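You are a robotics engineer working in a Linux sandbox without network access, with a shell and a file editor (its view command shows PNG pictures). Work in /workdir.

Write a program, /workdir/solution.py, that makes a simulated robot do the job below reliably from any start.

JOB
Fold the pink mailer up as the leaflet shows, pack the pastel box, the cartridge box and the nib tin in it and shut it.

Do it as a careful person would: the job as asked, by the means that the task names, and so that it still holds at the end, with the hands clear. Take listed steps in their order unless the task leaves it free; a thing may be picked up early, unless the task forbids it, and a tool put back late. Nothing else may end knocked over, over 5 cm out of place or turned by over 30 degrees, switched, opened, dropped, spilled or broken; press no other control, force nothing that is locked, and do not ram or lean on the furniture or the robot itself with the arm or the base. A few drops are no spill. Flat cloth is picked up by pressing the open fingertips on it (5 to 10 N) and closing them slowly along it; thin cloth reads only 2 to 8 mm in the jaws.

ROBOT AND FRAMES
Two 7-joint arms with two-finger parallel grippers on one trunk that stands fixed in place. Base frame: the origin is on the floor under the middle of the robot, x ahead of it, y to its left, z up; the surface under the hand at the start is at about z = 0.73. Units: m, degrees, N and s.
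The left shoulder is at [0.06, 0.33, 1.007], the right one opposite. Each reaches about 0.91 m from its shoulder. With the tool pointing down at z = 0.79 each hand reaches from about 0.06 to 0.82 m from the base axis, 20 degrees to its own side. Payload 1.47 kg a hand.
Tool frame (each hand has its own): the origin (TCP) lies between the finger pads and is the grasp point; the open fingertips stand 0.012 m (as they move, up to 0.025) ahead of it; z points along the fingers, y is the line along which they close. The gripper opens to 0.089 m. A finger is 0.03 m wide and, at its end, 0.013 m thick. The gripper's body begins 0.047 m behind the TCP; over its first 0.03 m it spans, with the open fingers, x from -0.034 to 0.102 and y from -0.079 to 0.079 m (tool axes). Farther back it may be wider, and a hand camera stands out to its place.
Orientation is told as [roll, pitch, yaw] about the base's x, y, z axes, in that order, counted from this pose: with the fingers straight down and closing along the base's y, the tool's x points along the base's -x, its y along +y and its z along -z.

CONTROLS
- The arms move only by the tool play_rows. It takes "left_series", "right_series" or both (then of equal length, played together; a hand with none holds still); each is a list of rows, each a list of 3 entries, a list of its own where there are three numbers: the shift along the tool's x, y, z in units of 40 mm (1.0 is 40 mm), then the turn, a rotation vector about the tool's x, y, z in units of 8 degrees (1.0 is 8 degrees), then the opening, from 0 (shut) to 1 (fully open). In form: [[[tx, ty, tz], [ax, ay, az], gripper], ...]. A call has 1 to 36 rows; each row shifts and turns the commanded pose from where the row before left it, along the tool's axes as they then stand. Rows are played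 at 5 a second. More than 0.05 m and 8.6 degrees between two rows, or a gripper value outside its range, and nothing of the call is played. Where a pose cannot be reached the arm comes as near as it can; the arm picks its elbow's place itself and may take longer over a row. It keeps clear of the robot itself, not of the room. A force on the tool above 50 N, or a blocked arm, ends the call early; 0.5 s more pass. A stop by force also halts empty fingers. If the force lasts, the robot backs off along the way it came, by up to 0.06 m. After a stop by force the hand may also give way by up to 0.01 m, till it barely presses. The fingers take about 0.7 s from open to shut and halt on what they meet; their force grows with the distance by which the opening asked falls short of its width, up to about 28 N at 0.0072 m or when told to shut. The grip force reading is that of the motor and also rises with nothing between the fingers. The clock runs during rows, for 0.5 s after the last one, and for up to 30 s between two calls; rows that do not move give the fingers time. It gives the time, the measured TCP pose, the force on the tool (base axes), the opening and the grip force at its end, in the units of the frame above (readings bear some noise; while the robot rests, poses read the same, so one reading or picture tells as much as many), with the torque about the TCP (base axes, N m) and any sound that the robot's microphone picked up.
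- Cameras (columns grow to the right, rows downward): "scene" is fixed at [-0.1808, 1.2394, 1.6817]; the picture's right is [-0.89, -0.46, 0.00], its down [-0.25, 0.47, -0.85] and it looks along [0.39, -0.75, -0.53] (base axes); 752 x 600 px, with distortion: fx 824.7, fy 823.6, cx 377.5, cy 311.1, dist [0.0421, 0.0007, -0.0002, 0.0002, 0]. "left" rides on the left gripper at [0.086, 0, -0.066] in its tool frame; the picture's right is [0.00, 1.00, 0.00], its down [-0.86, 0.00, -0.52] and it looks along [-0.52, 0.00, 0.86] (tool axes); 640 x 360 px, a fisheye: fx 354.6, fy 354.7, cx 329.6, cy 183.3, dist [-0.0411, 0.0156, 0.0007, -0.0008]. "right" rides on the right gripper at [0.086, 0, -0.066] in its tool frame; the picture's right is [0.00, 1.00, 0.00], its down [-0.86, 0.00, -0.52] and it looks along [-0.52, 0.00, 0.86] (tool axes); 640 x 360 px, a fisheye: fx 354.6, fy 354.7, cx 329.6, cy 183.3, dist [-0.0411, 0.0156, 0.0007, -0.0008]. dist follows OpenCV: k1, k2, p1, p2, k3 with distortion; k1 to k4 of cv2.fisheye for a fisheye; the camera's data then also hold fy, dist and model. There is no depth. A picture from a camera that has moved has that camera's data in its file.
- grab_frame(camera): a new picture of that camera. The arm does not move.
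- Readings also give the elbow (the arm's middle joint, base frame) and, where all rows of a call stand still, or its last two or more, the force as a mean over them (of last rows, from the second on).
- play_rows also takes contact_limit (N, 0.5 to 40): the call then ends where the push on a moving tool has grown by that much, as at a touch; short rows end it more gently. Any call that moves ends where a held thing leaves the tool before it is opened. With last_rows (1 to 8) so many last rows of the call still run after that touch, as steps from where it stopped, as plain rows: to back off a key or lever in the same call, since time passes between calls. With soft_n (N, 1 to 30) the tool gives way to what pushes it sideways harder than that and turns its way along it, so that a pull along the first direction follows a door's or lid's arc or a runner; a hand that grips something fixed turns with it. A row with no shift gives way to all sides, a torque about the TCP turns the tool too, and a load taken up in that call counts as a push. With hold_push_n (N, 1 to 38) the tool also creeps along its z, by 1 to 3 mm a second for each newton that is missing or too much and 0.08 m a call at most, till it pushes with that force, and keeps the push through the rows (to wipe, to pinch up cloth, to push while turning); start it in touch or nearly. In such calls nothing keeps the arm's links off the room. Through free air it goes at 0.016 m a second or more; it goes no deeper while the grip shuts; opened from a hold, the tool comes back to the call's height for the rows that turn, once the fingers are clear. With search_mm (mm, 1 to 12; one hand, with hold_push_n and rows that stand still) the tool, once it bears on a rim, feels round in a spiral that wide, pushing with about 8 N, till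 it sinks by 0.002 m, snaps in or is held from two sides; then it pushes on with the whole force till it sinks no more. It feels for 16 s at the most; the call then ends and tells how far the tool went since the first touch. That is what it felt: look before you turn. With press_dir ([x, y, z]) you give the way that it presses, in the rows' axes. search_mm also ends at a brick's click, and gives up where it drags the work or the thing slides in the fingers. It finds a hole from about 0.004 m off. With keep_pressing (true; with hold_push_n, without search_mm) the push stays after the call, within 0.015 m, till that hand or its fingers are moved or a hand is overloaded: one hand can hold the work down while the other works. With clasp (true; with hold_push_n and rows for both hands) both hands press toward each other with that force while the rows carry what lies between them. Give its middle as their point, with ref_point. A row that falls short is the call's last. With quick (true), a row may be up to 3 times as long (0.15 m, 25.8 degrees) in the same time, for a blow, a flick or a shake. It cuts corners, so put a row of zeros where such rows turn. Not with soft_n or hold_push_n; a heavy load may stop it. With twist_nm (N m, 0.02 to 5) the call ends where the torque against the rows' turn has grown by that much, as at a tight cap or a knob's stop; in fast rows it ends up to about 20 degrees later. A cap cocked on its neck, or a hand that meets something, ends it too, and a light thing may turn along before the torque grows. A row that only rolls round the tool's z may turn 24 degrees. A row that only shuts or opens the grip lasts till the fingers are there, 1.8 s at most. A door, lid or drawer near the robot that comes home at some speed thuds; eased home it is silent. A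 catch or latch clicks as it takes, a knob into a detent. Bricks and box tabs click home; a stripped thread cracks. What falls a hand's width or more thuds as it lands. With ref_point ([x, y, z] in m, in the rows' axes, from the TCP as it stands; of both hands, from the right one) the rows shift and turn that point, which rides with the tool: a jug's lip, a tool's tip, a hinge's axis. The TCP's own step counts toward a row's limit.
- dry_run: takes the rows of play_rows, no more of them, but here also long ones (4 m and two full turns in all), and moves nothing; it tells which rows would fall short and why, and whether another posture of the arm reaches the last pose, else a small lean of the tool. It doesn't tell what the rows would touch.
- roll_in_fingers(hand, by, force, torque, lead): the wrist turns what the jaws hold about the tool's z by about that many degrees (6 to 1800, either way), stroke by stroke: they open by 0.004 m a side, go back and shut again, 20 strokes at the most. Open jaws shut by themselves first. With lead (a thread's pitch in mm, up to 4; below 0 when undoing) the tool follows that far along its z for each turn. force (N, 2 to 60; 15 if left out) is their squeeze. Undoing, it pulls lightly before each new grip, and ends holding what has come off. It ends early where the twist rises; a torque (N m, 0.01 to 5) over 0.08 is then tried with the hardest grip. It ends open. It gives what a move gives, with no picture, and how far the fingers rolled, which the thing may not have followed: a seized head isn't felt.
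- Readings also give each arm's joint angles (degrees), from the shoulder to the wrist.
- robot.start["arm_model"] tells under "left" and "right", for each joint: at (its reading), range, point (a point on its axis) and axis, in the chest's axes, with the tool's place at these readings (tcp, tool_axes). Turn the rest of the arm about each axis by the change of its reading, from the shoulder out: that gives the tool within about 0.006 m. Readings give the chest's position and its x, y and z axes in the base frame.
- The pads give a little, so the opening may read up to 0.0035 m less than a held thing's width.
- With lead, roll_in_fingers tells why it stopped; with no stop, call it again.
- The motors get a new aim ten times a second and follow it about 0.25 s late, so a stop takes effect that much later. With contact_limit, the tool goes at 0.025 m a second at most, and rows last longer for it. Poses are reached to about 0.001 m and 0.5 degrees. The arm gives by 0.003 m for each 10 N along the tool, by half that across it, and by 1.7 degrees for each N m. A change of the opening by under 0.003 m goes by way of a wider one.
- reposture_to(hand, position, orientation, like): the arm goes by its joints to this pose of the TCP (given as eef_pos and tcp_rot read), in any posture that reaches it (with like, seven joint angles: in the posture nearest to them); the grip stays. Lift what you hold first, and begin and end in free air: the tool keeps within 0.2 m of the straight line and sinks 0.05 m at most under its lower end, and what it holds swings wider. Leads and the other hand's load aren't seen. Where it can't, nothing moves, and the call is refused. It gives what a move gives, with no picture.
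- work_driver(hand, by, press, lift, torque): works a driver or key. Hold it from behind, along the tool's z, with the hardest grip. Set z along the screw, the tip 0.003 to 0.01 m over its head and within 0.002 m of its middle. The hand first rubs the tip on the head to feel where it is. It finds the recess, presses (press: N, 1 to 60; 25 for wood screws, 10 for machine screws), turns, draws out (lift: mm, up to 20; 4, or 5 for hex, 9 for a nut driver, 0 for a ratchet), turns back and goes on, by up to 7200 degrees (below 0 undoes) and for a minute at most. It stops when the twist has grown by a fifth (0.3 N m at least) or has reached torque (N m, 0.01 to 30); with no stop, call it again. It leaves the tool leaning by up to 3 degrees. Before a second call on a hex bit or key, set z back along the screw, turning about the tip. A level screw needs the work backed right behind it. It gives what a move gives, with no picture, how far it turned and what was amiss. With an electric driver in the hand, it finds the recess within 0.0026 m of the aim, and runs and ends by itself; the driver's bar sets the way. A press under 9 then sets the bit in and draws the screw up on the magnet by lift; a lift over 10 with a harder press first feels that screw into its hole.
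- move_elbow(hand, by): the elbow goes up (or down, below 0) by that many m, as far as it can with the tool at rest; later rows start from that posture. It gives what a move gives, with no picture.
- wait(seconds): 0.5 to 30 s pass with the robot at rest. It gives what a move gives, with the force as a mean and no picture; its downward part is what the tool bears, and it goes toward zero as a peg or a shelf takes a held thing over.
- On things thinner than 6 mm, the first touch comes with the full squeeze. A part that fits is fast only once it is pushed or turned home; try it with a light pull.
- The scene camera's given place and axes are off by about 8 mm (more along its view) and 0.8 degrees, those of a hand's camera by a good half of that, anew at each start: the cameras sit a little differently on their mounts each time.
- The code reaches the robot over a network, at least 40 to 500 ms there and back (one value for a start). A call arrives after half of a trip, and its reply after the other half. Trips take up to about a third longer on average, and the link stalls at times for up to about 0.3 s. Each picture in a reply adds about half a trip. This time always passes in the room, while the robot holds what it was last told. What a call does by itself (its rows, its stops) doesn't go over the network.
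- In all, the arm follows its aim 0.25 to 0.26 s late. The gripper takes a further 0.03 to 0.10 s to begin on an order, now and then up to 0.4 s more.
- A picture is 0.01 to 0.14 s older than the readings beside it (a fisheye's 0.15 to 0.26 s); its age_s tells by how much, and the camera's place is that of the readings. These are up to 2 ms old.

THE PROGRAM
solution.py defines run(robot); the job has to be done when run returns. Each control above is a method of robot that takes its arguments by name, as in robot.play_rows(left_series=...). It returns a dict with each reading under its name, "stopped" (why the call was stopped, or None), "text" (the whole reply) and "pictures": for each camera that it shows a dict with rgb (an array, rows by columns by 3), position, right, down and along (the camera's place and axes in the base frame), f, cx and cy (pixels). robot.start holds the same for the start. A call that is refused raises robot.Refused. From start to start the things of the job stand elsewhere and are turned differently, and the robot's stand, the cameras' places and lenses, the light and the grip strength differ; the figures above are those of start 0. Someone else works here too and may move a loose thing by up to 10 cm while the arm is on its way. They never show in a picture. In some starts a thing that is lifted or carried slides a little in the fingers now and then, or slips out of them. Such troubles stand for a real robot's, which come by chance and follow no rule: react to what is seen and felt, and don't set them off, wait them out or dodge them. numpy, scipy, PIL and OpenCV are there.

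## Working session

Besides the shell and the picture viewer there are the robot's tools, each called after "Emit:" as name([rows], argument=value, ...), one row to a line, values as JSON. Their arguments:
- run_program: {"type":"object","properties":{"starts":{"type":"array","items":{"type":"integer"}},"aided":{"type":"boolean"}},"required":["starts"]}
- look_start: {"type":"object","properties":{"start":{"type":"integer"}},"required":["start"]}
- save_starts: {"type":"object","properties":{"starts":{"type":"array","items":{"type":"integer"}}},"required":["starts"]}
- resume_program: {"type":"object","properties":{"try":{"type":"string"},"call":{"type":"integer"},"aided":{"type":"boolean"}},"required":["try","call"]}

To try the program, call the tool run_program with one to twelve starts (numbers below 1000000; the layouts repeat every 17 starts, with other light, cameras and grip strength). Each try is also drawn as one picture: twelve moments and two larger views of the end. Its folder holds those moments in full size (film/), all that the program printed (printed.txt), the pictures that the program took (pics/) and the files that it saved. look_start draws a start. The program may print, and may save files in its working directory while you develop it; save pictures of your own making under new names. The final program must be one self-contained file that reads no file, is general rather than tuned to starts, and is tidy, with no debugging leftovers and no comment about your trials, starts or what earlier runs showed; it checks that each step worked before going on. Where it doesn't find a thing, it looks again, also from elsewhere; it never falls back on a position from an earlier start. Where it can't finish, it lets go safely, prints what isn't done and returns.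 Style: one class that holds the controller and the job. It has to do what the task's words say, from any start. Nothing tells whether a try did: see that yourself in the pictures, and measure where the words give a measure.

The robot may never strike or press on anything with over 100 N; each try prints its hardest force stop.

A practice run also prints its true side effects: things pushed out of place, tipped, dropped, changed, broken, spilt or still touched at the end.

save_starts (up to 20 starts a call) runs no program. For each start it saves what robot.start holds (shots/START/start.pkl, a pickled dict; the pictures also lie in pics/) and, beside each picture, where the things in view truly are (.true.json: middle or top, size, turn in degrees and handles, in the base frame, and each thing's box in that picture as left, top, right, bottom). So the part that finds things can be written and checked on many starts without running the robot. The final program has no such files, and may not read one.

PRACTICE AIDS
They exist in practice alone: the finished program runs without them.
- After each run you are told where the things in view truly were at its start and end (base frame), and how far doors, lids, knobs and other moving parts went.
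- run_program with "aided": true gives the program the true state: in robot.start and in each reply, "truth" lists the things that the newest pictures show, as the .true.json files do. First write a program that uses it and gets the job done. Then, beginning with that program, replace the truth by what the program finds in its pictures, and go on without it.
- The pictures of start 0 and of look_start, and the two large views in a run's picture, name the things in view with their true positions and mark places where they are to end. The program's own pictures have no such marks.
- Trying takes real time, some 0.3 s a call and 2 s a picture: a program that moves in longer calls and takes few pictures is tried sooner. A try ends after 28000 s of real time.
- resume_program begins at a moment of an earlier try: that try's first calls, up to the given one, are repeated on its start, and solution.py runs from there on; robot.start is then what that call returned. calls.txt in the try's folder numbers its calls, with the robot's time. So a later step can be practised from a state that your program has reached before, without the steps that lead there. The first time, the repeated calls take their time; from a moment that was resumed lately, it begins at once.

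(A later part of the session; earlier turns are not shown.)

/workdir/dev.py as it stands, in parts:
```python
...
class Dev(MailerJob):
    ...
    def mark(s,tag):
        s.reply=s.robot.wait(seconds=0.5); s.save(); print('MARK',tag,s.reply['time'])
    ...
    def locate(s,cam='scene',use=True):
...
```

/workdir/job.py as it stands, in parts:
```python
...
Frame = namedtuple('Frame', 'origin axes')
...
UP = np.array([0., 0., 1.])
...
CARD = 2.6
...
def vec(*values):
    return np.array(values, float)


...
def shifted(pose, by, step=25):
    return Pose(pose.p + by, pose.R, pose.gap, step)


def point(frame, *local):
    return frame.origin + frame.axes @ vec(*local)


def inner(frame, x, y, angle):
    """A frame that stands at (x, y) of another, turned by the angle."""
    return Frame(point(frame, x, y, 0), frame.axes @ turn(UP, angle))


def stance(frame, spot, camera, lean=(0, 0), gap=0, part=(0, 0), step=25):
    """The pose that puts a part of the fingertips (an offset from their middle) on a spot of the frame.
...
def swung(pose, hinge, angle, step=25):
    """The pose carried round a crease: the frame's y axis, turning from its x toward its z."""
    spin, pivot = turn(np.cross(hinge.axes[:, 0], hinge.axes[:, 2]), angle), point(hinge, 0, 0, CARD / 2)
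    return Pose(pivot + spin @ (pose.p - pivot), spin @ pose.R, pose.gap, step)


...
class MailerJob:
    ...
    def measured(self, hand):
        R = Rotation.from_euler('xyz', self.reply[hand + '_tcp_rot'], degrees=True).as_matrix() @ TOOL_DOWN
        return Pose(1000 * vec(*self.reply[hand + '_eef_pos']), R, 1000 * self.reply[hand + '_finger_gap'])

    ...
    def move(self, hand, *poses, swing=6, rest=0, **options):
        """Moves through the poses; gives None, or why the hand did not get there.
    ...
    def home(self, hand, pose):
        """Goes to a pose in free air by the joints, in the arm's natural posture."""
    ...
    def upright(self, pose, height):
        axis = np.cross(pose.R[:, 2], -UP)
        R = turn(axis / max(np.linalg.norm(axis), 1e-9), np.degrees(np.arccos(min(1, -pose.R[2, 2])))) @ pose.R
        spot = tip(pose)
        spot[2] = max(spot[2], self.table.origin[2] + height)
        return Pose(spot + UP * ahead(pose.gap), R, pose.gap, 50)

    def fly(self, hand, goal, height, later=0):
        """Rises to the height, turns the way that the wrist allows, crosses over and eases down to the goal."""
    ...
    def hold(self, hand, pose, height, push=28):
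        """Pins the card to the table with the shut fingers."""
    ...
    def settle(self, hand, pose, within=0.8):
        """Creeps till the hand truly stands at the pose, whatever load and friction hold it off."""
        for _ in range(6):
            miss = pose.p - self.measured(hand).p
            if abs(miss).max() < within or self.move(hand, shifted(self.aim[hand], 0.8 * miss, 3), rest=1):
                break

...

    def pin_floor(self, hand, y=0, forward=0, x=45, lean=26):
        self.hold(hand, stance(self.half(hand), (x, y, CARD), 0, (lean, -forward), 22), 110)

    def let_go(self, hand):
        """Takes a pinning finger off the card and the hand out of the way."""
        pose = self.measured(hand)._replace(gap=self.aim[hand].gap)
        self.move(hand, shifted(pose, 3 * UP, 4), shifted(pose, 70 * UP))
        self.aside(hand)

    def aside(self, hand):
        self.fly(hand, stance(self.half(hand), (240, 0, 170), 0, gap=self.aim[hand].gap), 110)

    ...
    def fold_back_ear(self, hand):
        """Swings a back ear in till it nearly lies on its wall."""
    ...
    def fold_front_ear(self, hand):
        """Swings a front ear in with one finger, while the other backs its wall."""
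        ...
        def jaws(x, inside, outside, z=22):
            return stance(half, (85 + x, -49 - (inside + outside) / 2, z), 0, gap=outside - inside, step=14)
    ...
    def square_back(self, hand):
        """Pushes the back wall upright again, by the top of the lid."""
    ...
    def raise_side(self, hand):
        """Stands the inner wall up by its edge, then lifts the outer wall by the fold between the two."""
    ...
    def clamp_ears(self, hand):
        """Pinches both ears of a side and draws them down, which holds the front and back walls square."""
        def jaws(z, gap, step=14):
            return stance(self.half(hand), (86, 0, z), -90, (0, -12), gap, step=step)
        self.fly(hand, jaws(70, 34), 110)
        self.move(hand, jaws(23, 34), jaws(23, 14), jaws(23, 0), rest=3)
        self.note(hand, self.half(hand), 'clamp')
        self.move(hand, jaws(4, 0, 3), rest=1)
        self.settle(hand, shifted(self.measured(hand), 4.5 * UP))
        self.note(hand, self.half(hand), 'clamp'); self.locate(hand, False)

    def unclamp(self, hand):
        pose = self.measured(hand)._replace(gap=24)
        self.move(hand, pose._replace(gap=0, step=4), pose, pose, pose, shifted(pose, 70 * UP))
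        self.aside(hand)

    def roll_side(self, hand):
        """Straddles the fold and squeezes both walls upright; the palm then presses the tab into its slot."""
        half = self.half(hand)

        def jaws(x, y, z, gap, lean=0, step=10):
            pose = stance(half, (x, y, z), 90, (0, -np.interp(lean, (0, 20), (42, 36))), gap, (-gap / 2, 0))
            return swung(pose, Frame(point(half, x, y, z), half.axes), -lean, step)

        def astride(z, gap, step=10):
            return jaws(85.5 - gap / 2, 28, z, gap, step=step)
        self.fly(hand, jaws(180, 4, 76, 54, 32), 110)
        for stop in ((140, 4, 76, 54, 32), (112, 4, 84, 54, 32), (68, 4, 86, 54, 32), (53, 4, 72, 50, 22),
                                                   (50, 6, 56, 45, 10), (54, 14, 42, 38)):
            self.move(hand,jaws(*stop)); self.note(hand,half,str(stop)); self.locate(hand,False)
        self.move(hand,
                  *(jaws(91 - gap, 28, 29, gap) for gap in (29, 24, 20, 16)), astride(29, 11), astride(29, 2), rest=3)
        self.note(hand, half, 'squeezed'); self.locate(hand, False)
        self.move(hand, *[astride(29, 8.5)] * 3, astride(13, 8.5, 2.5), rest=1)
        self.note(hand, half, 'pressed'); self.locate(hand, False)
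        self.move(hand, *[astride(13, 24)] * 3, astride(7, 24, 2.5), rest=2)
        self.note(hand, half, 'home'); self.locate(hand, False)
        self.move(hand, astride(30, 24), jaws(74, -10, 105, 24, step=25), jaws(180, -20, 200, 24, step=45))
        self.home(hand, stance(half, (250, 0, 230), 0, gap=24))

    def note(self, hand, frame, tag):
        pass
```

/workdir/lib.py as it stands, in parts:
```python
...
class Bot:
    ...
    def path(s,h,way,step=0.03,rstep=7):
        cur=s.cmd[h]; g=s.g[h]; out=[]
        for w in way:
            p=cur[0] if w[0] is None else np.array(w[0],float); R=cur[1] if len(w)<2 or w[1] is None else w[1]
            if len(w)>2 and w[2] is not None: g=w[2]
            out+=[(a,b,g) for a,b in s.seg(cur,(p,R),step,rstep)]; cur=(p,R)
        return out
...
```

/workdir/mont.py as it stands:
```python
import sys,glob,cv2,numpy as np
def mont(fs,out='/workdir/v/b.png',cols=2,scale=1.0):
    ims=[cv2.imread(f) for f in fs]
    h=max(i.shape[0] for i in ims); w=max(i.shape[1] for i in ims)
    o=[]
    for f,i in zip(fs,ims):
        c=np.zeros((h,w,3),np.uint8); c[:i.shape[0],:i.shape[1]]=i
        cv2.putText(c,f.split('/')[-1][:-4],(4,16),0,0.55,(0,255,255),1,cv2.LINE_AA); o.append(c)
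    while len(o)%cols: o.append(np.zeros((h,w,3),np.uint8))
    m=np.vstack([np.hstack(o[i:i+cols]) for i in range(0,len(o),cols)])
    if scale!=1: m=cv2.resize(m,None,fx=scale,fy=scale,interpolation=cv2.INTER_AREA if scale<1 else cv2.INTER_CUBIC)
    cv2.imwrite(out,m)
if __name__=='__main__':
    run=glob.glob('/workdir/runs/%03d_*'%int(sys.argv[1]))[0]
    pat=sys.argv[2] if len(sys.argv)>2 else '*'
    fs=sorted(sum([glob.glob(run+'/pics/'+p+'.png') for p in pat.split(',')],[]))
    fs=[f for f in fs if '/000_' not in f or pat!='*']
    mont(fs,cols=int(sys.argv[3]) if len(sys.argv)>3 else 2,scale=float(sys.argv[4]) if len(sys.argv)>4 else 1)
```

```bash
cd /workdir; python - <<'E'
s=open('job.py').read()
s=s.replace('''        self.settle(hand, shifted(self.measured(hand), 4.5 * UP))
''','')
s=s.replace('''    def pin_floor(self, hand, y=0, forward=0, x=45, lean=26):
        self.hold(hand, stance(self.half(hand), (x, y, CARD), 0, (lean, -forward), 22), 110)''','''    def pin_floor(self, hand, y=0, forward=7, x=45, lean=26):
        self.hold(hand, stance(self.half(hand), (x, y, CARD), 0, (lean, -forward), 18), 110)''')
a=s.index("    def roll_side"); b=s.index("    def note")
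s=s[:a]+'''    def jaws(self, hand, x, y, z, gap, lean=0, step=10):
        """The slanted jaws over a side wall, told by the inner fingertip."""
        half = self.half(hand)
        pose = stance(half, (x, y, z), 90, (0, -np.interp(lean, (0, 20), (42, 36))), gap, (-gap / 2, 0))
        return swung(pose, Frame(point(half, x, y, z), half.axes), -lean, step)

    def astride(self, hand, z, gap, step=10):
        return self.jaws(hand, 85.5 - gap / 2, 28, z, gap, step=step)

    def roll_side(self, hand):
        """Sweeps the inner wall over, straddles the fold and squeezes both walls upright."""
        self.fly(hand, self.jaws(hand, 180, 4, 76, 54, 32), 110)
        sweep = ((140, 4, 76, 54, 32), (112, 4, 84, 54, 32), (68, 4, 86, 54, 32), (53, 4, 72, 50, 22), (50, 6, 56, 45, 10),
                 (54, 14, 42, 38), *((91 - gap, 28, 29, gap) for gap in (29, 24, 20, 16)))
        self.move(hand, *(self.jaws(hand, *stop) for stop in sweep), self.astride(hand, 29, 11), self.astride(hand, 29, 2), rest=3)
        self.note(hand, self.half(hand), 'squeezed'); self.locate(hand, False)
        self.move(hand, self.astride(hand, 30, 10), rest=2)

    def latch_side(self, hand):
        """Presses on the fold with the palm till the tab snaps into its slot."""
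        half = self.half(hand)
        self.move(hand, *[self.astride(hand, 29, 8.5)] * 3, self.astride(hand, 13, 8.5, 2.5), rest=1)
        self.note(hand, half, 'pressed'); self.locate(hand, False)
        self.move(hand, *[self.astride(hand, 13, 24)] * 3, self.astride(hand, 7, 24, 2.5), rest=2)
        self.note(hand, half, 'home'); self.locate(hand, False)
        self.move(hand, self.astride(hand, 30, 24), self.jaws(hand, 74, -10, 105, 24, step=25),
                  self.jaws(hand, 180, -20, 200, 24, step=45))
        self.home(hand, stance(half, (250, 0, 230), 0, gap=24))

'''+s[b:]
s=s.replace('''        self.move(hand, shifted(pose, 3 * UP, 4), shifted(pose, 70 * UP))
        self.aside(hand)''','''        self.move(hand, shifted(pose, 3 * UP, 4), shifted(pose, 70 * UP))
        if aside:
            self.aside(hand)''').replace("def let_go(self, hand):","def let_go(self, hand, aside=True):")
open('job.py','w').write(s)
E
cat > solution.py <<'E'
import sys; sys.path.insert(0,'/workdir')
from dev import *
def run(robot):
    s=Dev(robot); h='right'; s.locate(h)
    s.pin_floor('right',x=32); h='left'; s.locate(h)
    s.fold_back_ear(h); s.fold_front_ear(h); s.locate(h)
    s.raise_side(h); s.square_back(h); s.locate(h); s.mark('raised')
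    s.roll_side(h); s.let_go('right',False); s.clamp_ears('right'); s.latch_side(h); s.unclamp('right'); s.locate('left'); s.mark('left done')
    if s.truth.get('left wall top',{'now':0})['now']<75: return
    s.pin_floor('left',x=28,lean=20); h='right'; s.locate(h)
    s.raise_side(h); s.roll_side(h); s.latch_side(h); s.let_go('left'); s.locate('left'); s.locate('right'); s.mark('sides done')
E
```

```text
(no output)
```

Emit:
resume_program(try="075_start0", call=114, aided=true)

```text
start 0: the program ran to its end; ended at 374 s after 47 calls; force stops 0; side effects: post box left side is still touched; post box left inner is still touched; picture: runs/079_start0/film.png
truly, at the start (base frame, m): pink mailer middle [0.336, -0.126, 0.731], turned -103.0 degrees; pastel box middle [0.499, 0.161, 0.739], turned -111.0 degrees; pink mailer inside top [0.34, -0.126, 0.733], turned -103.0 degrees; cartridge box middle [0.599, 0.105, 0.738], turned -114.0 degrees; nib tin middle [0.302, 0.188, 0.738], turned -58.0 degrees; pink mailer tuck flap middle [0.553, -0.175, 0.731], turned to -0.0 degrees (shut 90.0, open 0.0); pink mailer lid middle [0.484, -0.159, 0.731], turned to -0.0 degrees (shut 90.0, open 0.0); pink mailer right lid wing middle [0.463, -0.254, 0.731], turned to 0.0 degrees (shut 90.0, open 0.0); pink mailer left lid wing middle [0.506, -0.065, 0.731], turned to 0.0 degrees (shut 90.0, open 0.0); pink mailer back wall middle [0.411, -0.143, 0.731], turned to -0.0 degrees (shut 90.0, open 0.0); mailer leaflet middle [0.752, -0.064, 0.863], turned -92.0 degrees; pink mailer right back ear middle [0.386, -0.246, 0.731], turned to 0.0 degrees (shut 90.0, open 0.0); pink mailer left back ear middle [0.433, -0.039, 0.731], turned to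 0.0 degrees (shut 90.0, open 0.0); teal art marker cap middle [0.42, 0.289, 0.74], turned 82.0 degrees; yellow art marker cap middle [0.328, 0.286, 0.74], turned 102.0 degrees; pink mailer right outer wall middle [0.31, -0.239, 0.731], turned to -0.0 degrees (shut 90.0, open 0.0)
truly, at the end (base frame, m): pink mailer middle [0.489, -0.027, 0.732], turned -94.0 degrees; pastel box middle [0.521, 0.301, 0.739], turned -90.0 degrees; pink mailer inside top [0.493, -0.027, 0.734], turned -94.0 degrees; cartridge box middle [0.59, 0.299, 0.738], turned -90.0 degrees; nib tin middle [0.561, 0.201, 0.738], turned -88.0 degrees; pink mailer left wall top middle [0.496, 0.058, 0.79], turned to 54.2 degrees (shut 90.0, open 0.0); pink mailer left inner wall middle [0.495, 0.053, 0.765], turned to 120.6 degrees (shut 90.0, open 0.0); pink mailer left outer wall middle [0.496, 0.061, 0.76], turned to 90.4 degrees (shut 90.0, open 0.0); pink mailer left back ear middle [0.53, 0.055, 0.763], turned to 89.9 degrees (shut 90.0, open 0.0); pink mailer left front ear middle [0.461, 0.061, 0.763], turned to 89.9 degrees (shut 90.0, open 0.0); pink mailer right lid wing middle [0.553, -0.129, 0.832], turned to -1.2 degrees (shut 90.0, open 0.0); pink mailer left lid wing middle [0.567, 0.064, 0.833], turned to 0.3 degrees (shut 90.0, open 0.0); pink mailer back wall middle [0.544, -0.031, 0.759], turned to 77.1 degrees (shut 90.0, open 0.0); pink mailer front wall middle [0.434, -0.022, 0.759], turned to 76.8 degrees (shut 90.0, open 0.0); pink mailer lid middle [0.56, -0.033, 0.832], turned to 1.0 degrees (shut 90.0, open 0.0); pink mailer right front ear middle [0.448, -0.108, 0.762], turned to 93.1 degrees (shut 90.0, open 0.0)
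truly, parts that move: pink mailer tuck flap turns from 90 (shut) to 0 (open) degrees: -0 at the start, -0 to 7 on the way, 7 at the end; pink mailer lid turns from 90 (shut) to 0 (open) degrees: -0 at the start, -0 to 5.9 on the way, 1 at the end; pink mailer right lid wing turns from 90 (shut) to 0 (open) degrees: 0 at the start, -6.9 to 0.3 on the way, -1.2 at the end; pink mailer left lid wing turns from 90 (shut) to 0 (open) degrees: 0 at the start, 0 to 0.3 on the way, 0.3 at the end; pink mailer back wall turns from 90 (shut) to 0 (open) degrees: -0 at the start, -0 to 90.2 on the way, 77.1 at the end; pink mailer right back ear turns from 90 (shut) to 0 (open) degrees: 0 at the start, 0 to 83.3 on the way, 83.1 at the end; pink mailer left back ear turns from 90 (shut) to 0 (open) degrees: 0 at the start, -9 to 141.4 on the way, 89.9 at the end; pink mailer right outer wall turns from 90 (shut) to 0 (open) degrees: -0 at the start, -0 to 0.4 on the way, 0.4 at the end
restored 1.3
   at [483. -24.] -89.0 tilt 0 t=274 lbe=-9 lfe=-8 rbe=83 rfe=93 (bw~68)
   at [484.  -24.2] -88.8 tilt 0 t=283 bw=69 fw=73 lfe=-8 rbe=83 rfe=93
   ear l tip [69.8 31.6 15. ] err [ 0.7 -2.2  0.1] gap 0.0/23 F [ 0.6 -0.5 -0.3]
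   at [487.8 -27. ] -90.9 tilt 0 t=291 bw=71 fw=72 lbe=141 lfe=-8 rbe=83 rfe=93
  ! left 302.2 stopped in row 18 (right hand): the held thing left the tool; the commanded pose is now the measured one
   ear l tip [ 64.3 -47.3  20. ] err [ 3.1 -2.6 -1.9] gap 12.2/4 F [ 3.1 -5.5  1.5]
   at [485.2 -27.6] -91.7 tilt 0 t=306 bw=71 fw=82 lbe=75 lfe=171 rbe=83 rfe=93
   at [488.4 -26.9] -93.7 tilt 0 t=309 bw=71 fw=76 lbe=75 lfe=100 rbe=83 rfe=93
   preload l tip [  0.2  -0.2 -23.2] err [ 6.7 -0.6  1.2] gap 0.0/23 F [ 8.  -2.1  2.7]
   stood l tip [77.7 -0.3  0.3] err [ 3.7 -0.1 -0.7] gap 0.0/22 F [ 6.2 -1.4  0.2]
   at [488.2 -27.6] -93.3 tilt 0 t=327 bw=71 fw=76 lbe=75 lfe=100 liw=75 low=5 lwt=10 rbe=83 rfe=93
   bitten l tip [77.5 -0.4  0.2] err [ 7.  -0.2 -0.8] gap 0.0/22 F [10.2  1.1  1.6]
   up l tip [23.6 -2.  43.7] err [ 1.4 -1.9 -1.2] gap 0.0/22 F [ 0.6  0.7 -0.3]
   at [488.4 -28. ] -93.4 tilt 0 t=336 bw=71 fw=76 lbe=86 lfe=100 liw=42 low=83 lwt=3 rbe=83 rfe=94
   square l tip [ 57.5  45.2 175.2] err [ 2.4  3.1 -0.8] gap 0.0/21 F [ 0.5  4.  -1.1]
   at [487.9 -27.8] -93.1 tilt 0 t=346 bw=90 fw=76 lfe=100 l=6 rbe=83 rfe=94 rlw=-7 tf=7
   at [487.9 -27.8] -93.1 tilt 0 t=349 bw=82 fw=76 lbe=75 lfe=100 rbe=83 rfe=94
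MARK raised 350.8
   squeezed l tip [85.2 26.6 27.7] err [-0.4 -1.5 -0.9] gap 9.5/22 F [-2.1 -4.4  2.6]
   at [489.  -27.4] -93.9 tilt 0 t=362 bw=77 fw=76 lbe=90 lfe=90 liw=122 low=90 lwt=56 rbe=83 rfe=94
  ! right 366.8 stopped in row 7 (right hand): the held thing left the tool; the commanded pose is now the measured one
  ! right 373.0 right hand out of reach, approached as far as the arm can: row 14 (row 14: the arm would meet the other arm; short by 0.004 m and 20.0 degrees)
   at [489.1 -26.7] -94.2 tilt 0 t=373 bw=77 fw=77 lbe=90 lfe=90 liw=121 low=90 lwt=54 rfe=93
   at [489.1 -26.7] -94.2 tilt 0 t=373 bw=77 fw=77 lbe=90 lfe=90 liw=121 low=90 lwt=54 rfe=93
```

```bash
cd /workdir; tail -8 runs/079_start0/log.txt | cut -c1-260; head -8 runs/079_start0/log.txt | cut -c1-200;  grep -n wait runs/079_start0/calls.txt; tail -12 runs/079_start0/calls.txt | cut -c1-80; python - <<'E'
import glob,sys
sys.path.insert(0,'.')
from mont import mont
fs=sorted(glob.glob('runs/079_start0/pics/*.png'))
mont(fs[-3:],cols=2)
E
```

```text
l t=348.9 aim=[599.5 142.6 929.6] err=[2.1 0.5 0.7] F=[-0.3  0.2 -0.3] gap=0.0 q=[1, 20, 15, 100, 11, 59, 96] el=[ 208.   314.1 1266.4] | [480.7 -66.7 759.8] [-1.3 -0.5 26.4] 
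l t=354.9 aim=[490.2 184.1 807. ] err=[-0.2  2.6 -1. ] F=[-0.7  1.3 -0.7] gap=54.5 q=[-2, 8, 18, 144, 134, 21, -108] el=[ 150.5  319.3 1289.3] | [480.8 -66.7 759.8] [-1.4 -0.7 27. ] 
l t=362.1 aim=[504.   57.  777.3] err=[-1.5 -0.3 -0.9] F=[-4.5 -1.8  2.6] gap=9.5 q=[91, 45, -49, 116, 159, -5, -103] el=[  96.1   99.  1188.5] | [481.5 -66.1 760. ] [ 0.5 -0.  25.6] 
l t=364.7 aim=[503.7  57.  778.6] err=[ 0.2 -1.7 -1.1] F=[-1.6 -2.6 -0. ] gap=12.3 q=[91, 45, -48, 116, 159, -5, -103] el=[  95.1   96.  1190.4] | [481.6 -66.1 760. ] [ 0.8 -0.3 25.9] 
r t=366.8 aim=[482.  -64.8 763.3] err=[0. 0. 0.] F=[1.  1.1 4.1] gap=17.5 q=[-5, 25, 36, 135, 45, 7, 71] el=[ 222.8 -312.9 1255.8] | [504.9  57.4 777.5] [ 0.1  0.6 -0.5] stopped in row 7 (right hand): the held thing left the tool; the commanded pose is now the
l t=367.8 aim=[503.7  57.  778.6] err=[ 0.6 -0.3 -0.1] F=[0.6 1.3 0.7] gap=12.3 q=[92, 45, -50, 117, 159, -4, -102] el=[  90.3   97.1 1188.6] | [482.1 -65.3 763.6] [ 0.8 -0.9  4.4] 
r t=369.3 aim=[481.6 -66.1 830. ] err=[-0.4 -1.  -1.8] F=[0.  0.  0.6] gap=17.6 q=[-4, 12, 33, 136, 42, 18, 78] el=[ 165.2 -308.9 1287.1] | [504.3  55.8 778.6] [-0.5 -0.4 -1. ] 
r t=373.0 aim=[ 483.  -100.7  863.3] err=[0. 0. 0.] F=[-0.1  1.1  0.5] gap=33.4 q=[-10, 13, 40, 123, -11, 48, -79] el=[ 169.3 -314.7 1284.5] | [504.3  55.9 778.6] [0.9 0.3 0.4] right hand out of reach, approached as far as the arm can: row 14 (row 14: the arm 
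r t=278.0 aim=[480.8 -67.  775. ] err=[3.  1.  1.1] F=[-1.   0.1  0.2] gap=17.7 q=[-5, 22, 35, 135, 43, 12, 74] el=[ 214.1 -315.7 1258.4] | [477.3 214.  926.5] [-0.3  0.1 -0.3] 
r t=280.6 aim=[479.5 -67.8 750. ] err=[ 3.1  1.6 12.7] F=[-7.3 -1.4 26.6] gap=17.9 q=[-5, 25, 35, 134, 43, 9, 72] el=[ 224.9 -313.3 1252. ] | [477.  214.1 926.8] [0.7 0.1 0.6] 
r t=281.9 aim=[477.7 -68.2 749.6] err=[ 0.6  2.7 10.9] F=[-7.7 -1.4 23.2] gap=19.2 q=[-5, 25, 36, 135, 44, 9, 72] el=[ 224.9 -313.3 1252. ] | [477.  214.1 926.8] [-0.1 -0.6 -0.2] 
r t=283.4 aim=[475.8 -68.5 748. ] err=[ 2.1  3.1 12.3] F=[-7.4 -1.1 25. ] gap=19.5 q=[-6, 25, 36, 135, 44, 8, 71] el=[ 225.1 -313.8 1252.1] | [476.9 214.2 926.8] [-0.1  0.8 -0.3] 
l t=287.2 aim=[556.4 151.3 776.3] err=[-2.2  1.3 -0.2] F=[ 0.4 -0.4 -0.5] gap=0.0 q=[-2, 26, 16, 120, 31, 32, 78] el=[ 234.6  318.4 1245.2] | [477.9 -65.3 760.1] [-7.5 -0.6 25.7] 
l t=291.4 aim=[511.4  55.3 766.8] err=[-2.2  0.6  0.1] F=[-0.6  0.6 -0.3] gap=0.0 q=[6, 26, 27, 131, 44, 5, 76] el=[ 225.6  290.1 1249.5] | [479.8 -67.4 760.2] [-5.4 -2.2 24. ] 
l t=294.8 aim=[475.7 139.6 781.8] err=[-2.7 -0.1  1.6] F=[ 0.6  0.1 -0.1] gap=0.0 q=[-17, 15, 42, 143, 56, 8, 59] el=[ 180.   330.  1278.1] | [479.9 -67.4 760.2] [-5.1 -1.5 24. ] 
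l t=298.0 aim=[360.6  91.3 802.7] err=[-1.   0.5  2.2] F=[ 0.3 -0.5  0.2] gap=50.2 q=[15, 1, 24, 146, -1, 32, 130] el=[ 107.6  294.9 1300. ] | [480.  -67.3 760.1] [-3.7 -2.5 23.5] 
33:33 90.3 s wait
58:58 147.6 s wait
87:87 214.4 s wait
114:114 273.7 s wait
151:151 350.8 s wait
150 349.3 s grab_frame
151 350.8 s wait
152 354.9 s play_rows
153 362.1 s play_rows
154 362.5 s grab_frame
155 364.7 s play_rows
156 366.8 s play_rows
157 367.8 s play_rows
158 369.3 s play_rows
159 373.0 s play_rows
160 373.4 s grab_frame
161 373.9 s grab_frame
```

View /workdir/v/b.png

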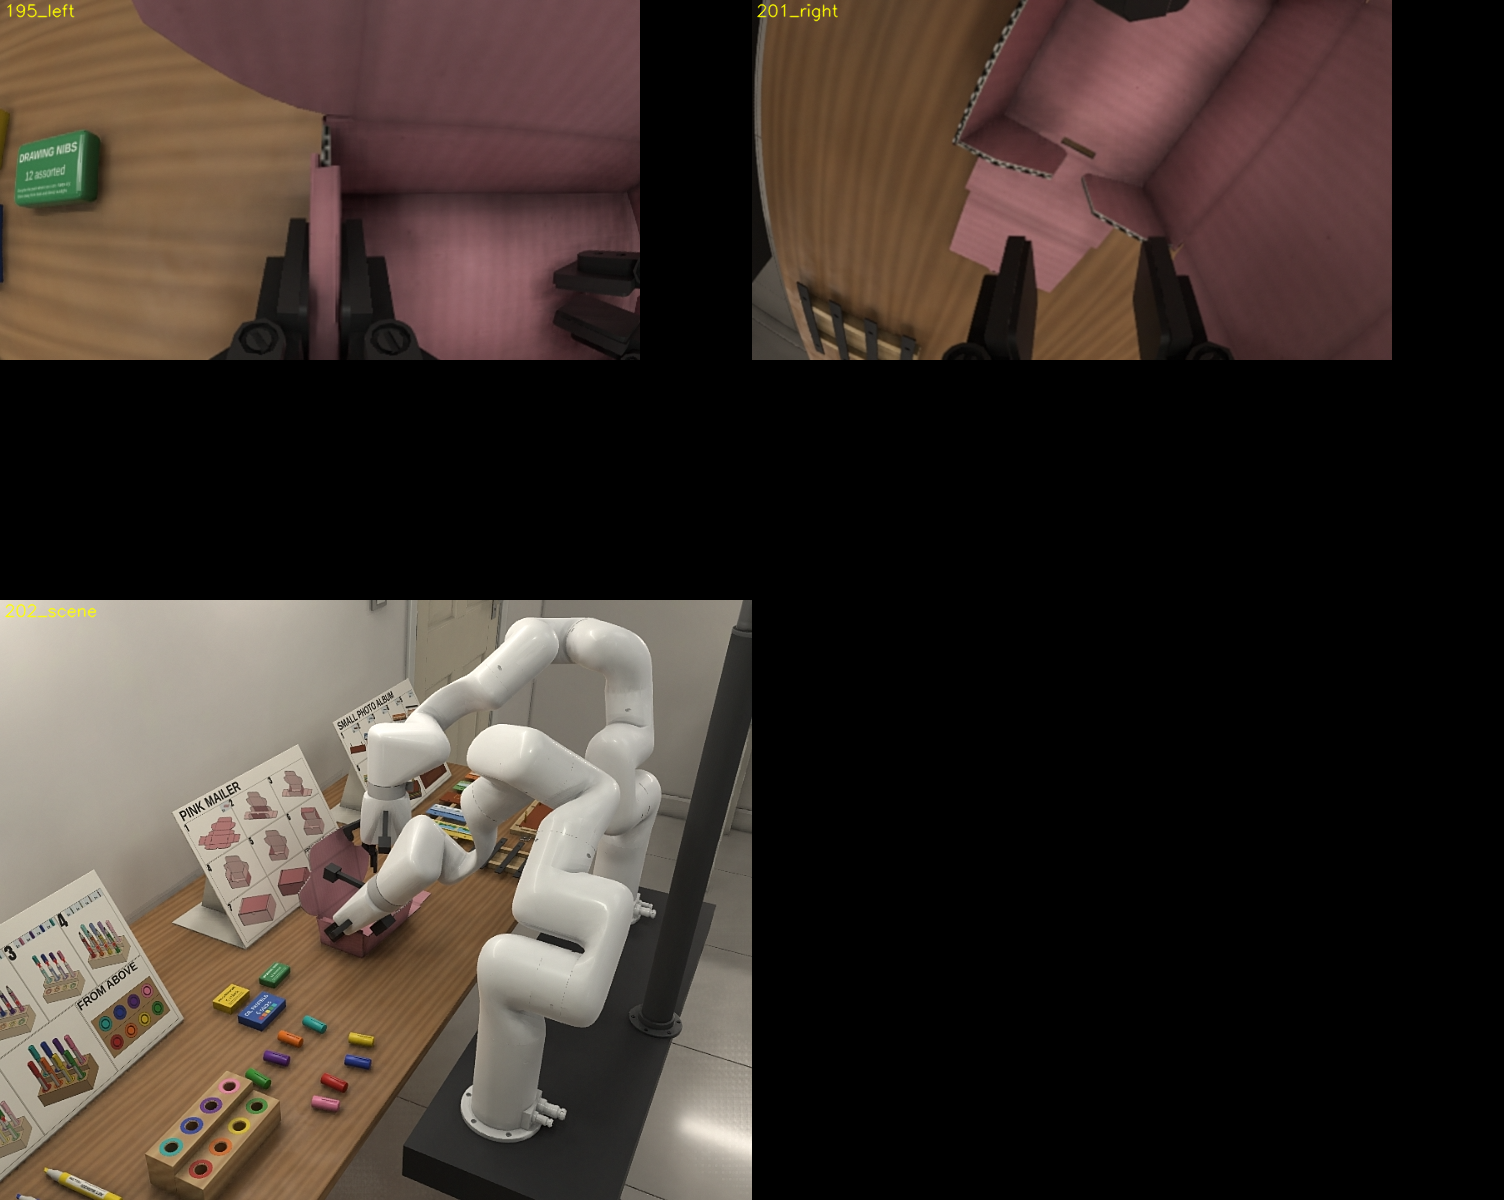

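```bash
cd /workdir; python - <<'E'
s=open('job.py').read()
s=s.replace('''    def pin_floor(self, hand, y=0, forward=7, x=45, lean=26):
        self.hold(hand, stance(self.half(hand), (x, y, CARD), 0, (lean, -forward), 18), 110)''','''    def pin_floor(self, hand, y=-8, forward=0, x=45, lean=24):
        self.hold(hand, stance(self.half(hand), (x, y, CARD), 0, (lean, -forward), 12), 110)''')
s=s.replace('''        self.fly(hand, jaws(70, 34), 110)
        self.move(hand, jaws(23, 34)''','''        self.fly(hand, shifted(jaws(100, 34), 110 * self.half(hand).axes[:, 0]), 110)
        self.move(hand, jaws(75, 34, 35), jaws(23, 34)''')
s=s.replace('''        if aside:
            self.aside(hand)''','''        self.aside(hand)''').replace("def let_go(self, hand, aside=True):","def let_go(self, hand):")
s=s.replace('''        self.move(hand, pose._replace(gap=0, step=4), pose, pose, pose, shifted(pose, 70 * UP))
''','''        self.move(hand, pose._replace(gap=0, step=4), pose, pose, pose, shifted(pose, 70 * UP),
                  shifted(pose, self.half(hand).axes @ vec(110, 0, 100), 40))
''')
open('job.py','w').write(s)
E
sed -i "s/s.let_go('right',False)/s.let_go('right')/" solution.py
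```

```text
(no output)
```

Emit:
resume_program(try="075_start0", call=114, aided=true)

```text
start 0: the program ran to its end; ended at 409 s after 57 calls; force stops 0; side effects: none; picture: runs/080_start0/film.png
truly, at the start (base frame, m): pink mailer middle [0.336, -0.126, 0.731], turned -103.0 degrees; pastel box middle [0.499, 0.161, 0.739], turned -111.0 degrees; pink mailer inside top [0.34, -0.126, 0.733], turned -103.0 degrees; cartridge box middle [0.599, 0.105, 0.738], turned -114.0 degrees; nib tin middle [0.302, 0.188, 0.738], turned -58.0 degrees; pink mailer tuck flap middle [0.553, -0.175, 0.731], turned to -0.0 degrees (shut 90.0, open 0.0); pink mailer lid middle [0.484, -0.159, 0.731], turned to -0.0 degrees (shut 90.0, open 0.0); pink mailer right lid wing middle [0.463, -0.254, 0.731], turned to 0.0 degrees (shut 90.0, open 0.0); pink mailer left lid wing middle [0.506, -0.065, 0.731], turned to 0.0 degrees (shut 90.0, open 0.0); pink mailer back wall middle [0.411, -0.143, 0.731], turned to -0.0 degrees (shut 90.0, open 0.0); mailer leaflet middle [0.752, -0.064, 0.863], turned -92.0 degrees; pink mailer right back ear middle [0.386, -0.246, 0.731], turned to 0.0 degrees (shut 90.0, open 0.0); pink mailer left back ear middle [0.433, -0.039, 0.731], turned to 0.0 degrees (shut 90.0, open 0.0); teal art marker cap middle [0.42, 0.289, 0.74], turned 82.0 degrees; yellow art marker cap middle [0.328, 0.286, 0.74], turned 102.0 degrees; pink mailer right outer wall middle [0.31, -0.239, 0.731], turned to -0.0 degrees (shut 90.0, open 0.0)
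truly, at the end (base frame, m): pink mailer middle [0.489, -0.021, 0.731], turned -89.0 degrees; pastel box middle [0.521, 0.301, 0.739], turned -90.0 degrees; pink mailer inside top [0.493, -0.021, 0.733], turned -89.0 degrees; cartridge box middle [0.59, 0.299, 0.738], turned -90.0 degrees; nib tin middle [0.56, 0.201, 0.738], turned -90.0 degrees; pink mailer right lid wing middle [0.555, -0.116, 0.833], turned to -1.3 degrees (shut 90.0, open 0.0); pink mailer right inner wall middle [0.493, -0.198, 0.733], turned to 0.1 degrees (shut 90.0, open 0.0); pink mailer right wall top middle [0.492, -0.168, 0.732], turned to 0.2 degrees (shut 90.0, open 0.0); pink mailer left lid wing middle [0.55, 0.077, 0.833], turned to 0.2 degrees (shut 90.0, open 0.0); pink mailer right back ear middle [0.523, -0.108, 0.76], turned to 83.4 degrees (shut 90.0, open 0.0); pink mailer right front ear middle [0.459, -0.107, 0.76], turned to 89.9 degrees (shut 90.0, open 0.0); pink mailer right outer wall middle [0.492, -0.137, 0.732], turned to 0.8 degrees (shut 90.0, open 0.0); pink mailer left wall top middle [0.486, 0.103, 0.777], turned to 41.4 degrees (shut 90.0, open 0.0); pink mailer left inner wall middle [0.487, 0.078, 0.789], turned to 69.6 degrees (shut 90.0, open 0.0); pink mailer tuck flap middle [0.561, -0.019, 0.904], turned to 1.4 degrees (shut 90.0, open 0.0); teal art marker cap middle [0.42, 0.289, 0.74], turned 82.0 degrees
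truly, parts that move: pink mailer tuck flap turns from 90 (shut) to 0 (open) degrees: -0 at the start, -0 to 11.1 on the way, 1.4 at the end; pink mailer lid turns from 90 (shut) to 0 (open) degrees: -0 at the start, -0 to 8.2 on the way, 1 at the end; pink mailer right lid wing turns from 90 (shut) to 0 (open) degrees: 0 at the start, -7 to 0.3 on the way, -1.3 at the end; pink mailer left lid wing turns from 90 (shut) to 0 (open) degrees: 0 at the start, 0 to 0.3 on the way, 0.2 at the end; pink mailer back wall turns from 90 (shut) to 0 (open) degrees: -0 at the start, -0 to 86.8 on the way, 81.7 at the end; pink mailer right back ear turns from 90 (shut) to 0 (open) degrees: 0 at the start, 0 to 92.4 on the way, 83.4 at the end; pink mailer left back ear turns from 90 (shut) to 0 (open) degrees: 0 at the start, -9 to 142 on the way, 81.4 at the end; pink mailer right outer wall turns from 90 (shut) to 0 (open) degrees: -0 at the start, -0 to 0.9 on the way, 0.8 at the end
estored 1.3
   at [483. -24.] -89.0 tilt 0 t=274 lbe=-9 lfe=-8 rbe=83 rfe=93 (bw~68)
   at [484. -24.] -88.8 tilt 0 t=283 bw=69 fw=82 lfe=-8 rbe=83 rfe=93
   ear l tip [70.3 31.4 15.2] err [ 1.2 -2.6  0.2] gap 0.0/23 F [-0.  -0.6  0.2]
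   at [487.2 -26. ] -91.0 tilt 0 t=291 bw=73 fw=82 lbe=142 lfe=-8 rbe=83 rfe=93
   ear l tip [ 61.2 -45.1  23.2] err [ 0.  -0.6  1.3] gap 11.8/2 F [ 0.8 -0.9 -0.5]
   at [487.8 -26. ] -91.0 tilt 0 t=303 bw=73 fw=83 lbe=76 lfe=172 rbe=83 rfe=93
   at [487.8 -26. ] -90.9 tilt 0 t=306 bw=73 fw=81 lbe=76 lfe=94 rbe=83 rfe=93
   preload l tip [  0.8   2.6 -23.2] err [6.  2.2 1.9] gap 0.1/22 F [7.8 3.  3.2]
   stood l tip [78.1 -1.4  0.1] err [ 4.  -1.3 -0.3] gap 0.1/22 F [ 6.1 -1.   0.5]
   at [488. -26.] -91.2 tilt 0 t=323 bw=73 fw=81 lbe=76 lfe=94 liw=75 low=4 lwt=11 rbe=83 rfe=93
   bitten l tip [78.  -1.1  1.3] err [ 6.5 -1.1  0.9] gap 0.1/22 F [8.8 0.4 1. ]
   up l tip [22.7 -1.4 44.8] err [ 0.6 -1.4 -0.1] gap 0.1/22 F [1.3 1.1 0.9]
   at [488. -26.] -91.2 tilt 0 t=331 bw=73 fw=81 lbe=87 lfe=94 liw=41 low=84 lwt=2 rbe=83 rfe=93
   square l tip [ 57.2  43.5 178.3] err [2.2 1.3 2.3] gap 0.1/22 F [-0.8  4.8  0.7]
   at [485.9 -24. ] -89.1 tilt 0 t=340 bw=87 fw=79 lfe=94 l=8 rbe=83 rfe=93 rlw=-7 tf=11
   at [485.9 -24. ] -89.1 tilt 0 t=343 bw=82 fw=79 lbe=76 lfe=94 rbe=83 rfe=93
MARK raised 345.3
   squeezed l tip [84.6 25.4 30.5] err [-0.9 -2.9  1.8] gap 9.4/24 F [-0.4 -2.9  2. ]
   at [487.  -24.2] -89.5 tilt 0 t=358 bw=77 fw=79 lbe=90 lfe=90 liw=122 low=90 lwt=57 rbe=83 rfe=93
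  ! right 361.6 stopped in row 6 (right hand): the held thing left the tool; the commanded pose is now the measured one
   clamp r tip [83.9 -0.9 21.6] err [-2.  -0.9 -1.2] gap 3.3/25 F [-1.2  0.6  1. ]
   clamp r tip [81.7  1.2 18.5] err [-4.2  0.9 14.7] gap 3.3/26 F [  2.3 -11.3  31.5]
   at [489.  -22.3] -89.2 tilt 0 t=379 fw=83 lbe=90 lfe=90 liw=119 low=90 lwt=58 rbe=92 rfe=92 (bw~79)
  ! left 382.1 stopped in row 11 (left hand): the held thing left the tool; the commanded pose is now the measured one
   pressed l tip [87.1 29.1 22.1] err [1.4 1.2 9.3] gap 9.3/2 F [ 2.  -2.  17.8]
   at [489.7 -21.5] -89.1 tilt 0 t=385 fw=86 lbe=90 lfe=90 liw=115 low=90 lwt=64 rbe=91 rfe=91 (bw~80)
   home l tip [85.1 28.5 19.7] err [-0.2  1.  13.1] gap 23.9/0 F [ 4.  -6.2 28. ]
   at [489.8 -21.7] -89.0 tilt 0 t=390 bw=83 lbe=90 lfe=90 liw=93 low=90 lwt=76 rbe=90 rfe=90
   at [489.1 -21. ] -88.9 tilt 0 t=407 liw=70 lwt=41 rbe=83 rfe=90 (bw~82)
MARK left done 408.4
```

```bash
cd /workdir; tail -22 runs/080_start0/log.txt | cut -c1-230;  grep -n wait runs/080_start0/calls.txt; tail -24 runs/080_start0/calls.txt | cut -c1-30 | tr '\n' ';'; python - <<'E'
import glob,sys
sys.path.insert(0,'.')
from mont import mont
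fs=sorted(glob.glob('runs/080_start0/pics/*.png'))
mont(fs[-5:-1],cols=2)
E
```

```text
l t=333.6 aim=[476.5 204.2 864.4] err=[-1.5 -1.4 -0.8] F=[-0.2 -0.4  1.1] gap=0.1 q=[8, 2, 10, 133, 0, 45, 106] el=[ 120.5  314.1 1294.9] | [479.6 -67.1 761.2] [-1.1 -2.4 25.8] 
l t=336.9 aim=[640.3 127.8 908.6] err=[-2.7 -1.5  1.1] F=[0.2 0.7 0. ] gap=0.1 q=[3, 28, 14, 91, 9, 58, 100] el=[ 244.4  306.8 1239.7] | [479.7 -67.  761.2] [-3.  -2.3 28. ] 
l t=340.3 aim=[530.8  34.6 929.6] err=[1.3 2.2 2.3] F=[ 4.7 -0.9  0.7] gap=0.1 q=[12, 14, 17, 109, 12, 51, 110] el=[ 172.3  291.8 1279.6] | [478.  -65.6 761.3] [-6.1 -2.4 28.7] 
l t=343.4 aim=[590.6 148.7 929.6] err=[0.2 1.9 1.9] F=[0.1 0.1 0.3] gap=0.1 q=[0, 17, 14, 104, 12, 57, 97] el=[ 196.9  315.8 1271.5] | [478.8 -65.5 761.2] [-2.7 -2.1 26.8] 
l t=350.4 aim=[473.5 187.5 807. ] err=[ 0.7 -0.7  0.7] F=[ 0.1  0.1 -0.3] gap=53.7 q=[7, 5, 11, 147, 144, 20, -112] el=[ 135.2  312.6 1293.9] | [479.  -65.4 761.2] [-1.4 -1.7 27.2] 
l t=357.6 aim=[496.1  61.7 777.3] err=[-2.9 -1.   1.8] F=[-2.9 -0.4  2. ] gap=9.4 q=[94, 46, -50, 117, 157, -8, -96] el=[  79.    89.7 1184.7] | [479.6 -65.4 761.3] [-1.2 -0.6 26.3] 
l t=359.6 aim=[495.8  61.7 778.6] err=[-1.1 -2.1  0.8] F=[ 0.  -3.  -0.2] gap=12.3 q=[94, 46, -50, 116, 157, -8, -96] el=[  83.8   91.  1183.8] | [479.6 -65.4 761.3] [-1.3 -0.2 26.5] 
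r t=361.6 aim=[479.9 -65.6 763.6] err=[0. 0. 0.] F=[-0.3  0.1  0.3] gap=11.5 q=[1, 24, 28, 131, 33, 19, 83] el=[ 222.1 -303.1 1257.3] | [495.   61.7 779.3] [-0.3  0.2 -0.4] stopped in row 6 (right hand): the held thing left the to
l t=362.7 aim=[495.8  61.7 778.6] err=[0.8 1.1 0.8] F=[-0.3  0.7  0. ] gap=10.8 q=[94, 46, -50, 117, 157, -8, -96] el=[  85.6   96.2 1184.7] | [479.4 -65.4 762.7] [-0.2 -0.7 -0.5] 
r t=364.1 aim=[479.6 -65.4 831.3] err=[-1.5 -1.5 -1.8] F=[-0.2 -0.4 -0.1] gap=11.5 q=[0, 13, 27, 132, 32, 29, 88] el=[ 171.4 -308.4 1284.6] | [496.5  62.7 779.5] [ 0.7  0.7 -0.5] 
r t=367.0 aim=[ 489.8 -264.   925.1] err=[ 0.3 -0.7 -1.8] F=[-0.5 -0.6  0.1] gap=11.5 q=[2, -4, 7, 128, 1, 55, 97] el=[  95.4 -323.5 1303.1] | [496.5  62.6 779.5] [-0.2  0.2  0.2] 
r t=371.4 aim=[ 484.  -220.1  854. ] err=[ 0.   0.5 -1.8] F=[-0.1  0.   0.4] gap=33.7 q=[6, -2, 10, 144, -6, 27, -161] el=[ 102.1 -315.8 1301.1] | [496.4  62.6 779.5] [ 0.8 -0.1 -0.1] 
r t=376.2 aim=[ 482.2 -110.1  776.9] err=[-0.9  2.  -1.2] F=[0.6 1.2 1. ] gap=3.3 q=[16, 17, 11, 136, -26, 19, -131] el=[ 184.9 -282.6 1273.2] | [496.2  61.9 779.6] [-0.4 -1.4 -0.1] 
r t=378.7 aim=[ 482.2 -110.1  757.9] err=[ 0.8  4.2 14.7] F=[-11.3  -2.5  31.5] gap=3.3 q=[17, 17, 10, 136, -28, 18, -129] el=[ 187.2 -279.  1269.5] | [496.3  62.2 779.8] [ 0.1 -0.1 -0.7] 
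l t=382.1 aim=[496.7  62.4 773. ] err=[0. 0. 0.] F=[ 0.  -0.2  0.2] gap=10.1 q=[95, 48, -50, 117, 157, -7, -94] el=[  80.2   87.4 1178.7] | [ 484.5 -107.3  770.3] [-0.3 -0.8  1.6] stopped in row 11 (left hand): the held thing left
r t=383.5 aim=[ 482.2 -110.1  757.9] err=[ 2.6  3.9 12.1] F=[-4.7 -1.6 22.9] gap=3.3 q=[17, 18, 10, 136, -29, 17, -128] el=[ 192.5 -277.8 1271.5] | [496.7  62.8 773.2] [ 1.1 -0.2 -0.4] 
l t=385.3 aim=[495.8  61.7 761.5] err=[1.2 1.4 9.3] F=[-2.   2.  17.8] gap=9.3 q=[93, 48, -48, 117, 148, -7, -85] el=[  85.2   87.1 1178.1] | [ 484.9 -106.2  769.3] [-3.8 -0.7 20.6] 
l t=389.5 aim=[495.7  61.7 755.6] err=[ 1.  -0.2 13.1] F=[-6.3  3.9 28. ] gap=23.9 q=[92, 47, -47, 117, 147, -6, -84] el=[  89.2   93.8 1181.6] | [ 485.3 -106.7  766.2] [ 0.4 -0.2 13.1] 
l t=393.8 aim=[446.  167.4 948.6] err=[ 1.1  1.3 -0.6] F=[-0.4 -0.3 -0.3] gap=23.9 q=[159, 14, -117, 136, 137, -24, -99] el=[  35.8  269.9 1297.5] | [ 485.1 -106.6  765. ] [ 0.7  0.5 11.8] 
l t=398.9 aim=[481.8 226.  985.1] err=[-0.3 -0.5  0.4] F=[ 0.2 -0.2  0.3] gap=23.9 q=[14, -7, 0, 122, 0, 65, 105] el=[  74.5  328.1 1304.1] | [ 485.  -106.6  764.7] [ 0.3 -0.2 11.6] 
r t=402.4 aim=[ 486.8 -216.6  864.7] err=[-0.9  3.4 -1.1] F=[-0.1  0.4  0.4] gap=23.8 q=[4, -3, 12, 144, -5, 27, -161] el=[  95.  -317.6 1304.5] | [481.8 225.3 985.6] [ 0.6 -0.1 -0.1] 
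r t=406.6 aim=[ 489.8 -264.   925.1] err=[ 0.   1.  -0.6] F=[-0.2 -0.1  0. ] gap=23.8 q=[1, -4, 8, 129, 1, 55, 97] el=[  92.8 -321.9 1302.7] | [482.1 225.8 985.7] [ 0.  -0.1 -0.1] 
33:33 90.3 s wait
58:58 147.6 s wait
87:87 214.4 s wait
114:114 273.7 s wait
147:147 345.3 s wait
171:171 408.4 s wait
148 350.4 s play_rows;149 357.6 s play_rows;150 358.0 s grab_frame;151 359.6 s play_rows;152 361.6 s play_rows;153 362.7 s play_rows;154 364.1 s play_rows;155 367.0 s play_rows;156 371.4 s play_rows;157 376.2 s play_rows;158 378.7 s play_rows;159 379.0 s grab_frame;160 382.1 s play_rows;161 383.5 s play_rows;162 385.3 s play_rows;163 385.7 s grab_frame;164 389.5 s play_rows;165 389.9 s grab_frame;166 393.8 s play_rows;167 398.9 s reposture_to;168 402.4 s play_rows;169 406.6 s play_rows;170 406.9 s grab_frame;171 408.4 s wait;
```

View /workdir/v/b.png

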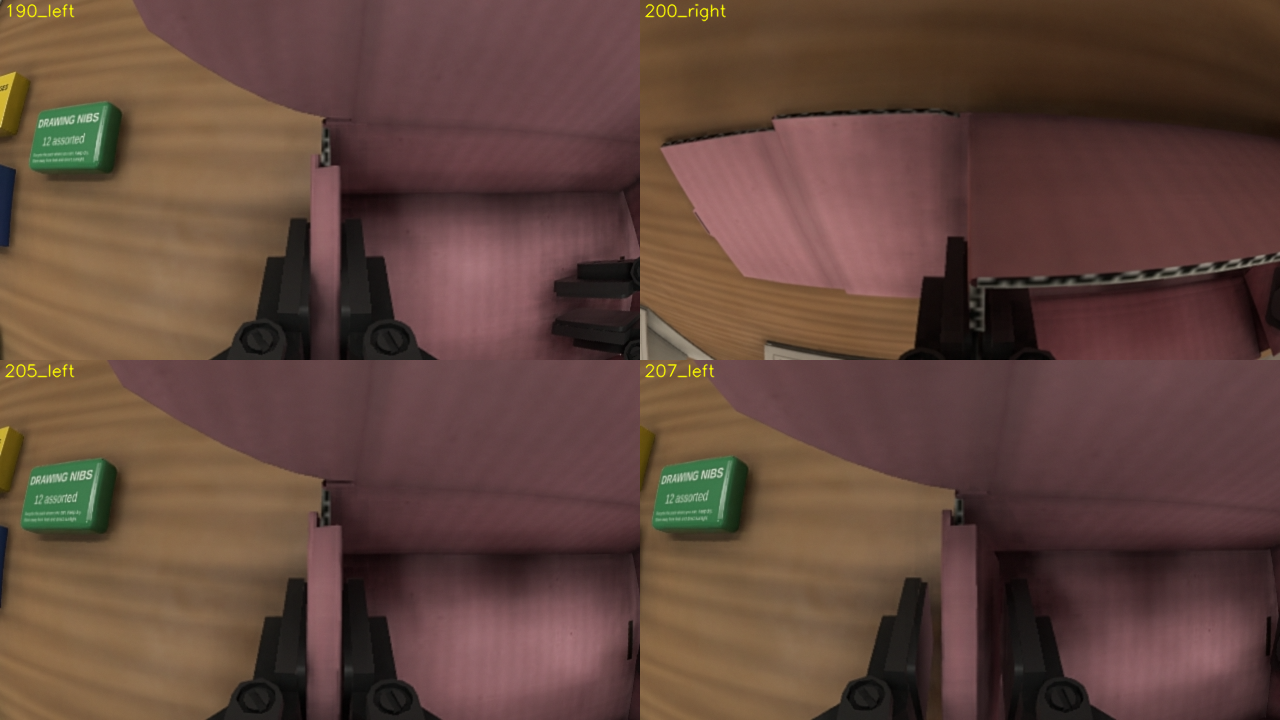

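```bash
cd /workdir; cat > solution.py <<'E'
import sys; sys.path.insert(0,'/workdir')
from dev import *
def run(robot):
    s=Dev(robot); hand='right'
    s.box=inner(s.table,485.9,-24,-89.1)
    s.aim['left']=s.astride('left',30,10); s.locate('left',False)
    def jaws(z, gap, step=14):
        return stance(s.half(hand), (86, 0, z), -90, (0, -12), gap, step=step)
    s.move(hand, jaws(75, 34, 35), jaws(17, 34), jaws(17, 14), jaws(17, 0), rest=3); s.note(hand,s.half(hand),'grip'); s.locate(hand,False)
    for z in (13,9,5,1):
        s.move(hand, jaws(z, 0, 2), rest=2); s.note(hand,s.half(hand),'z%d'%z); s.locate('left',False)
    s.latch_side('left'); s.unclamp('right'); s.locate('left')
E
```

```text
(no output)
```

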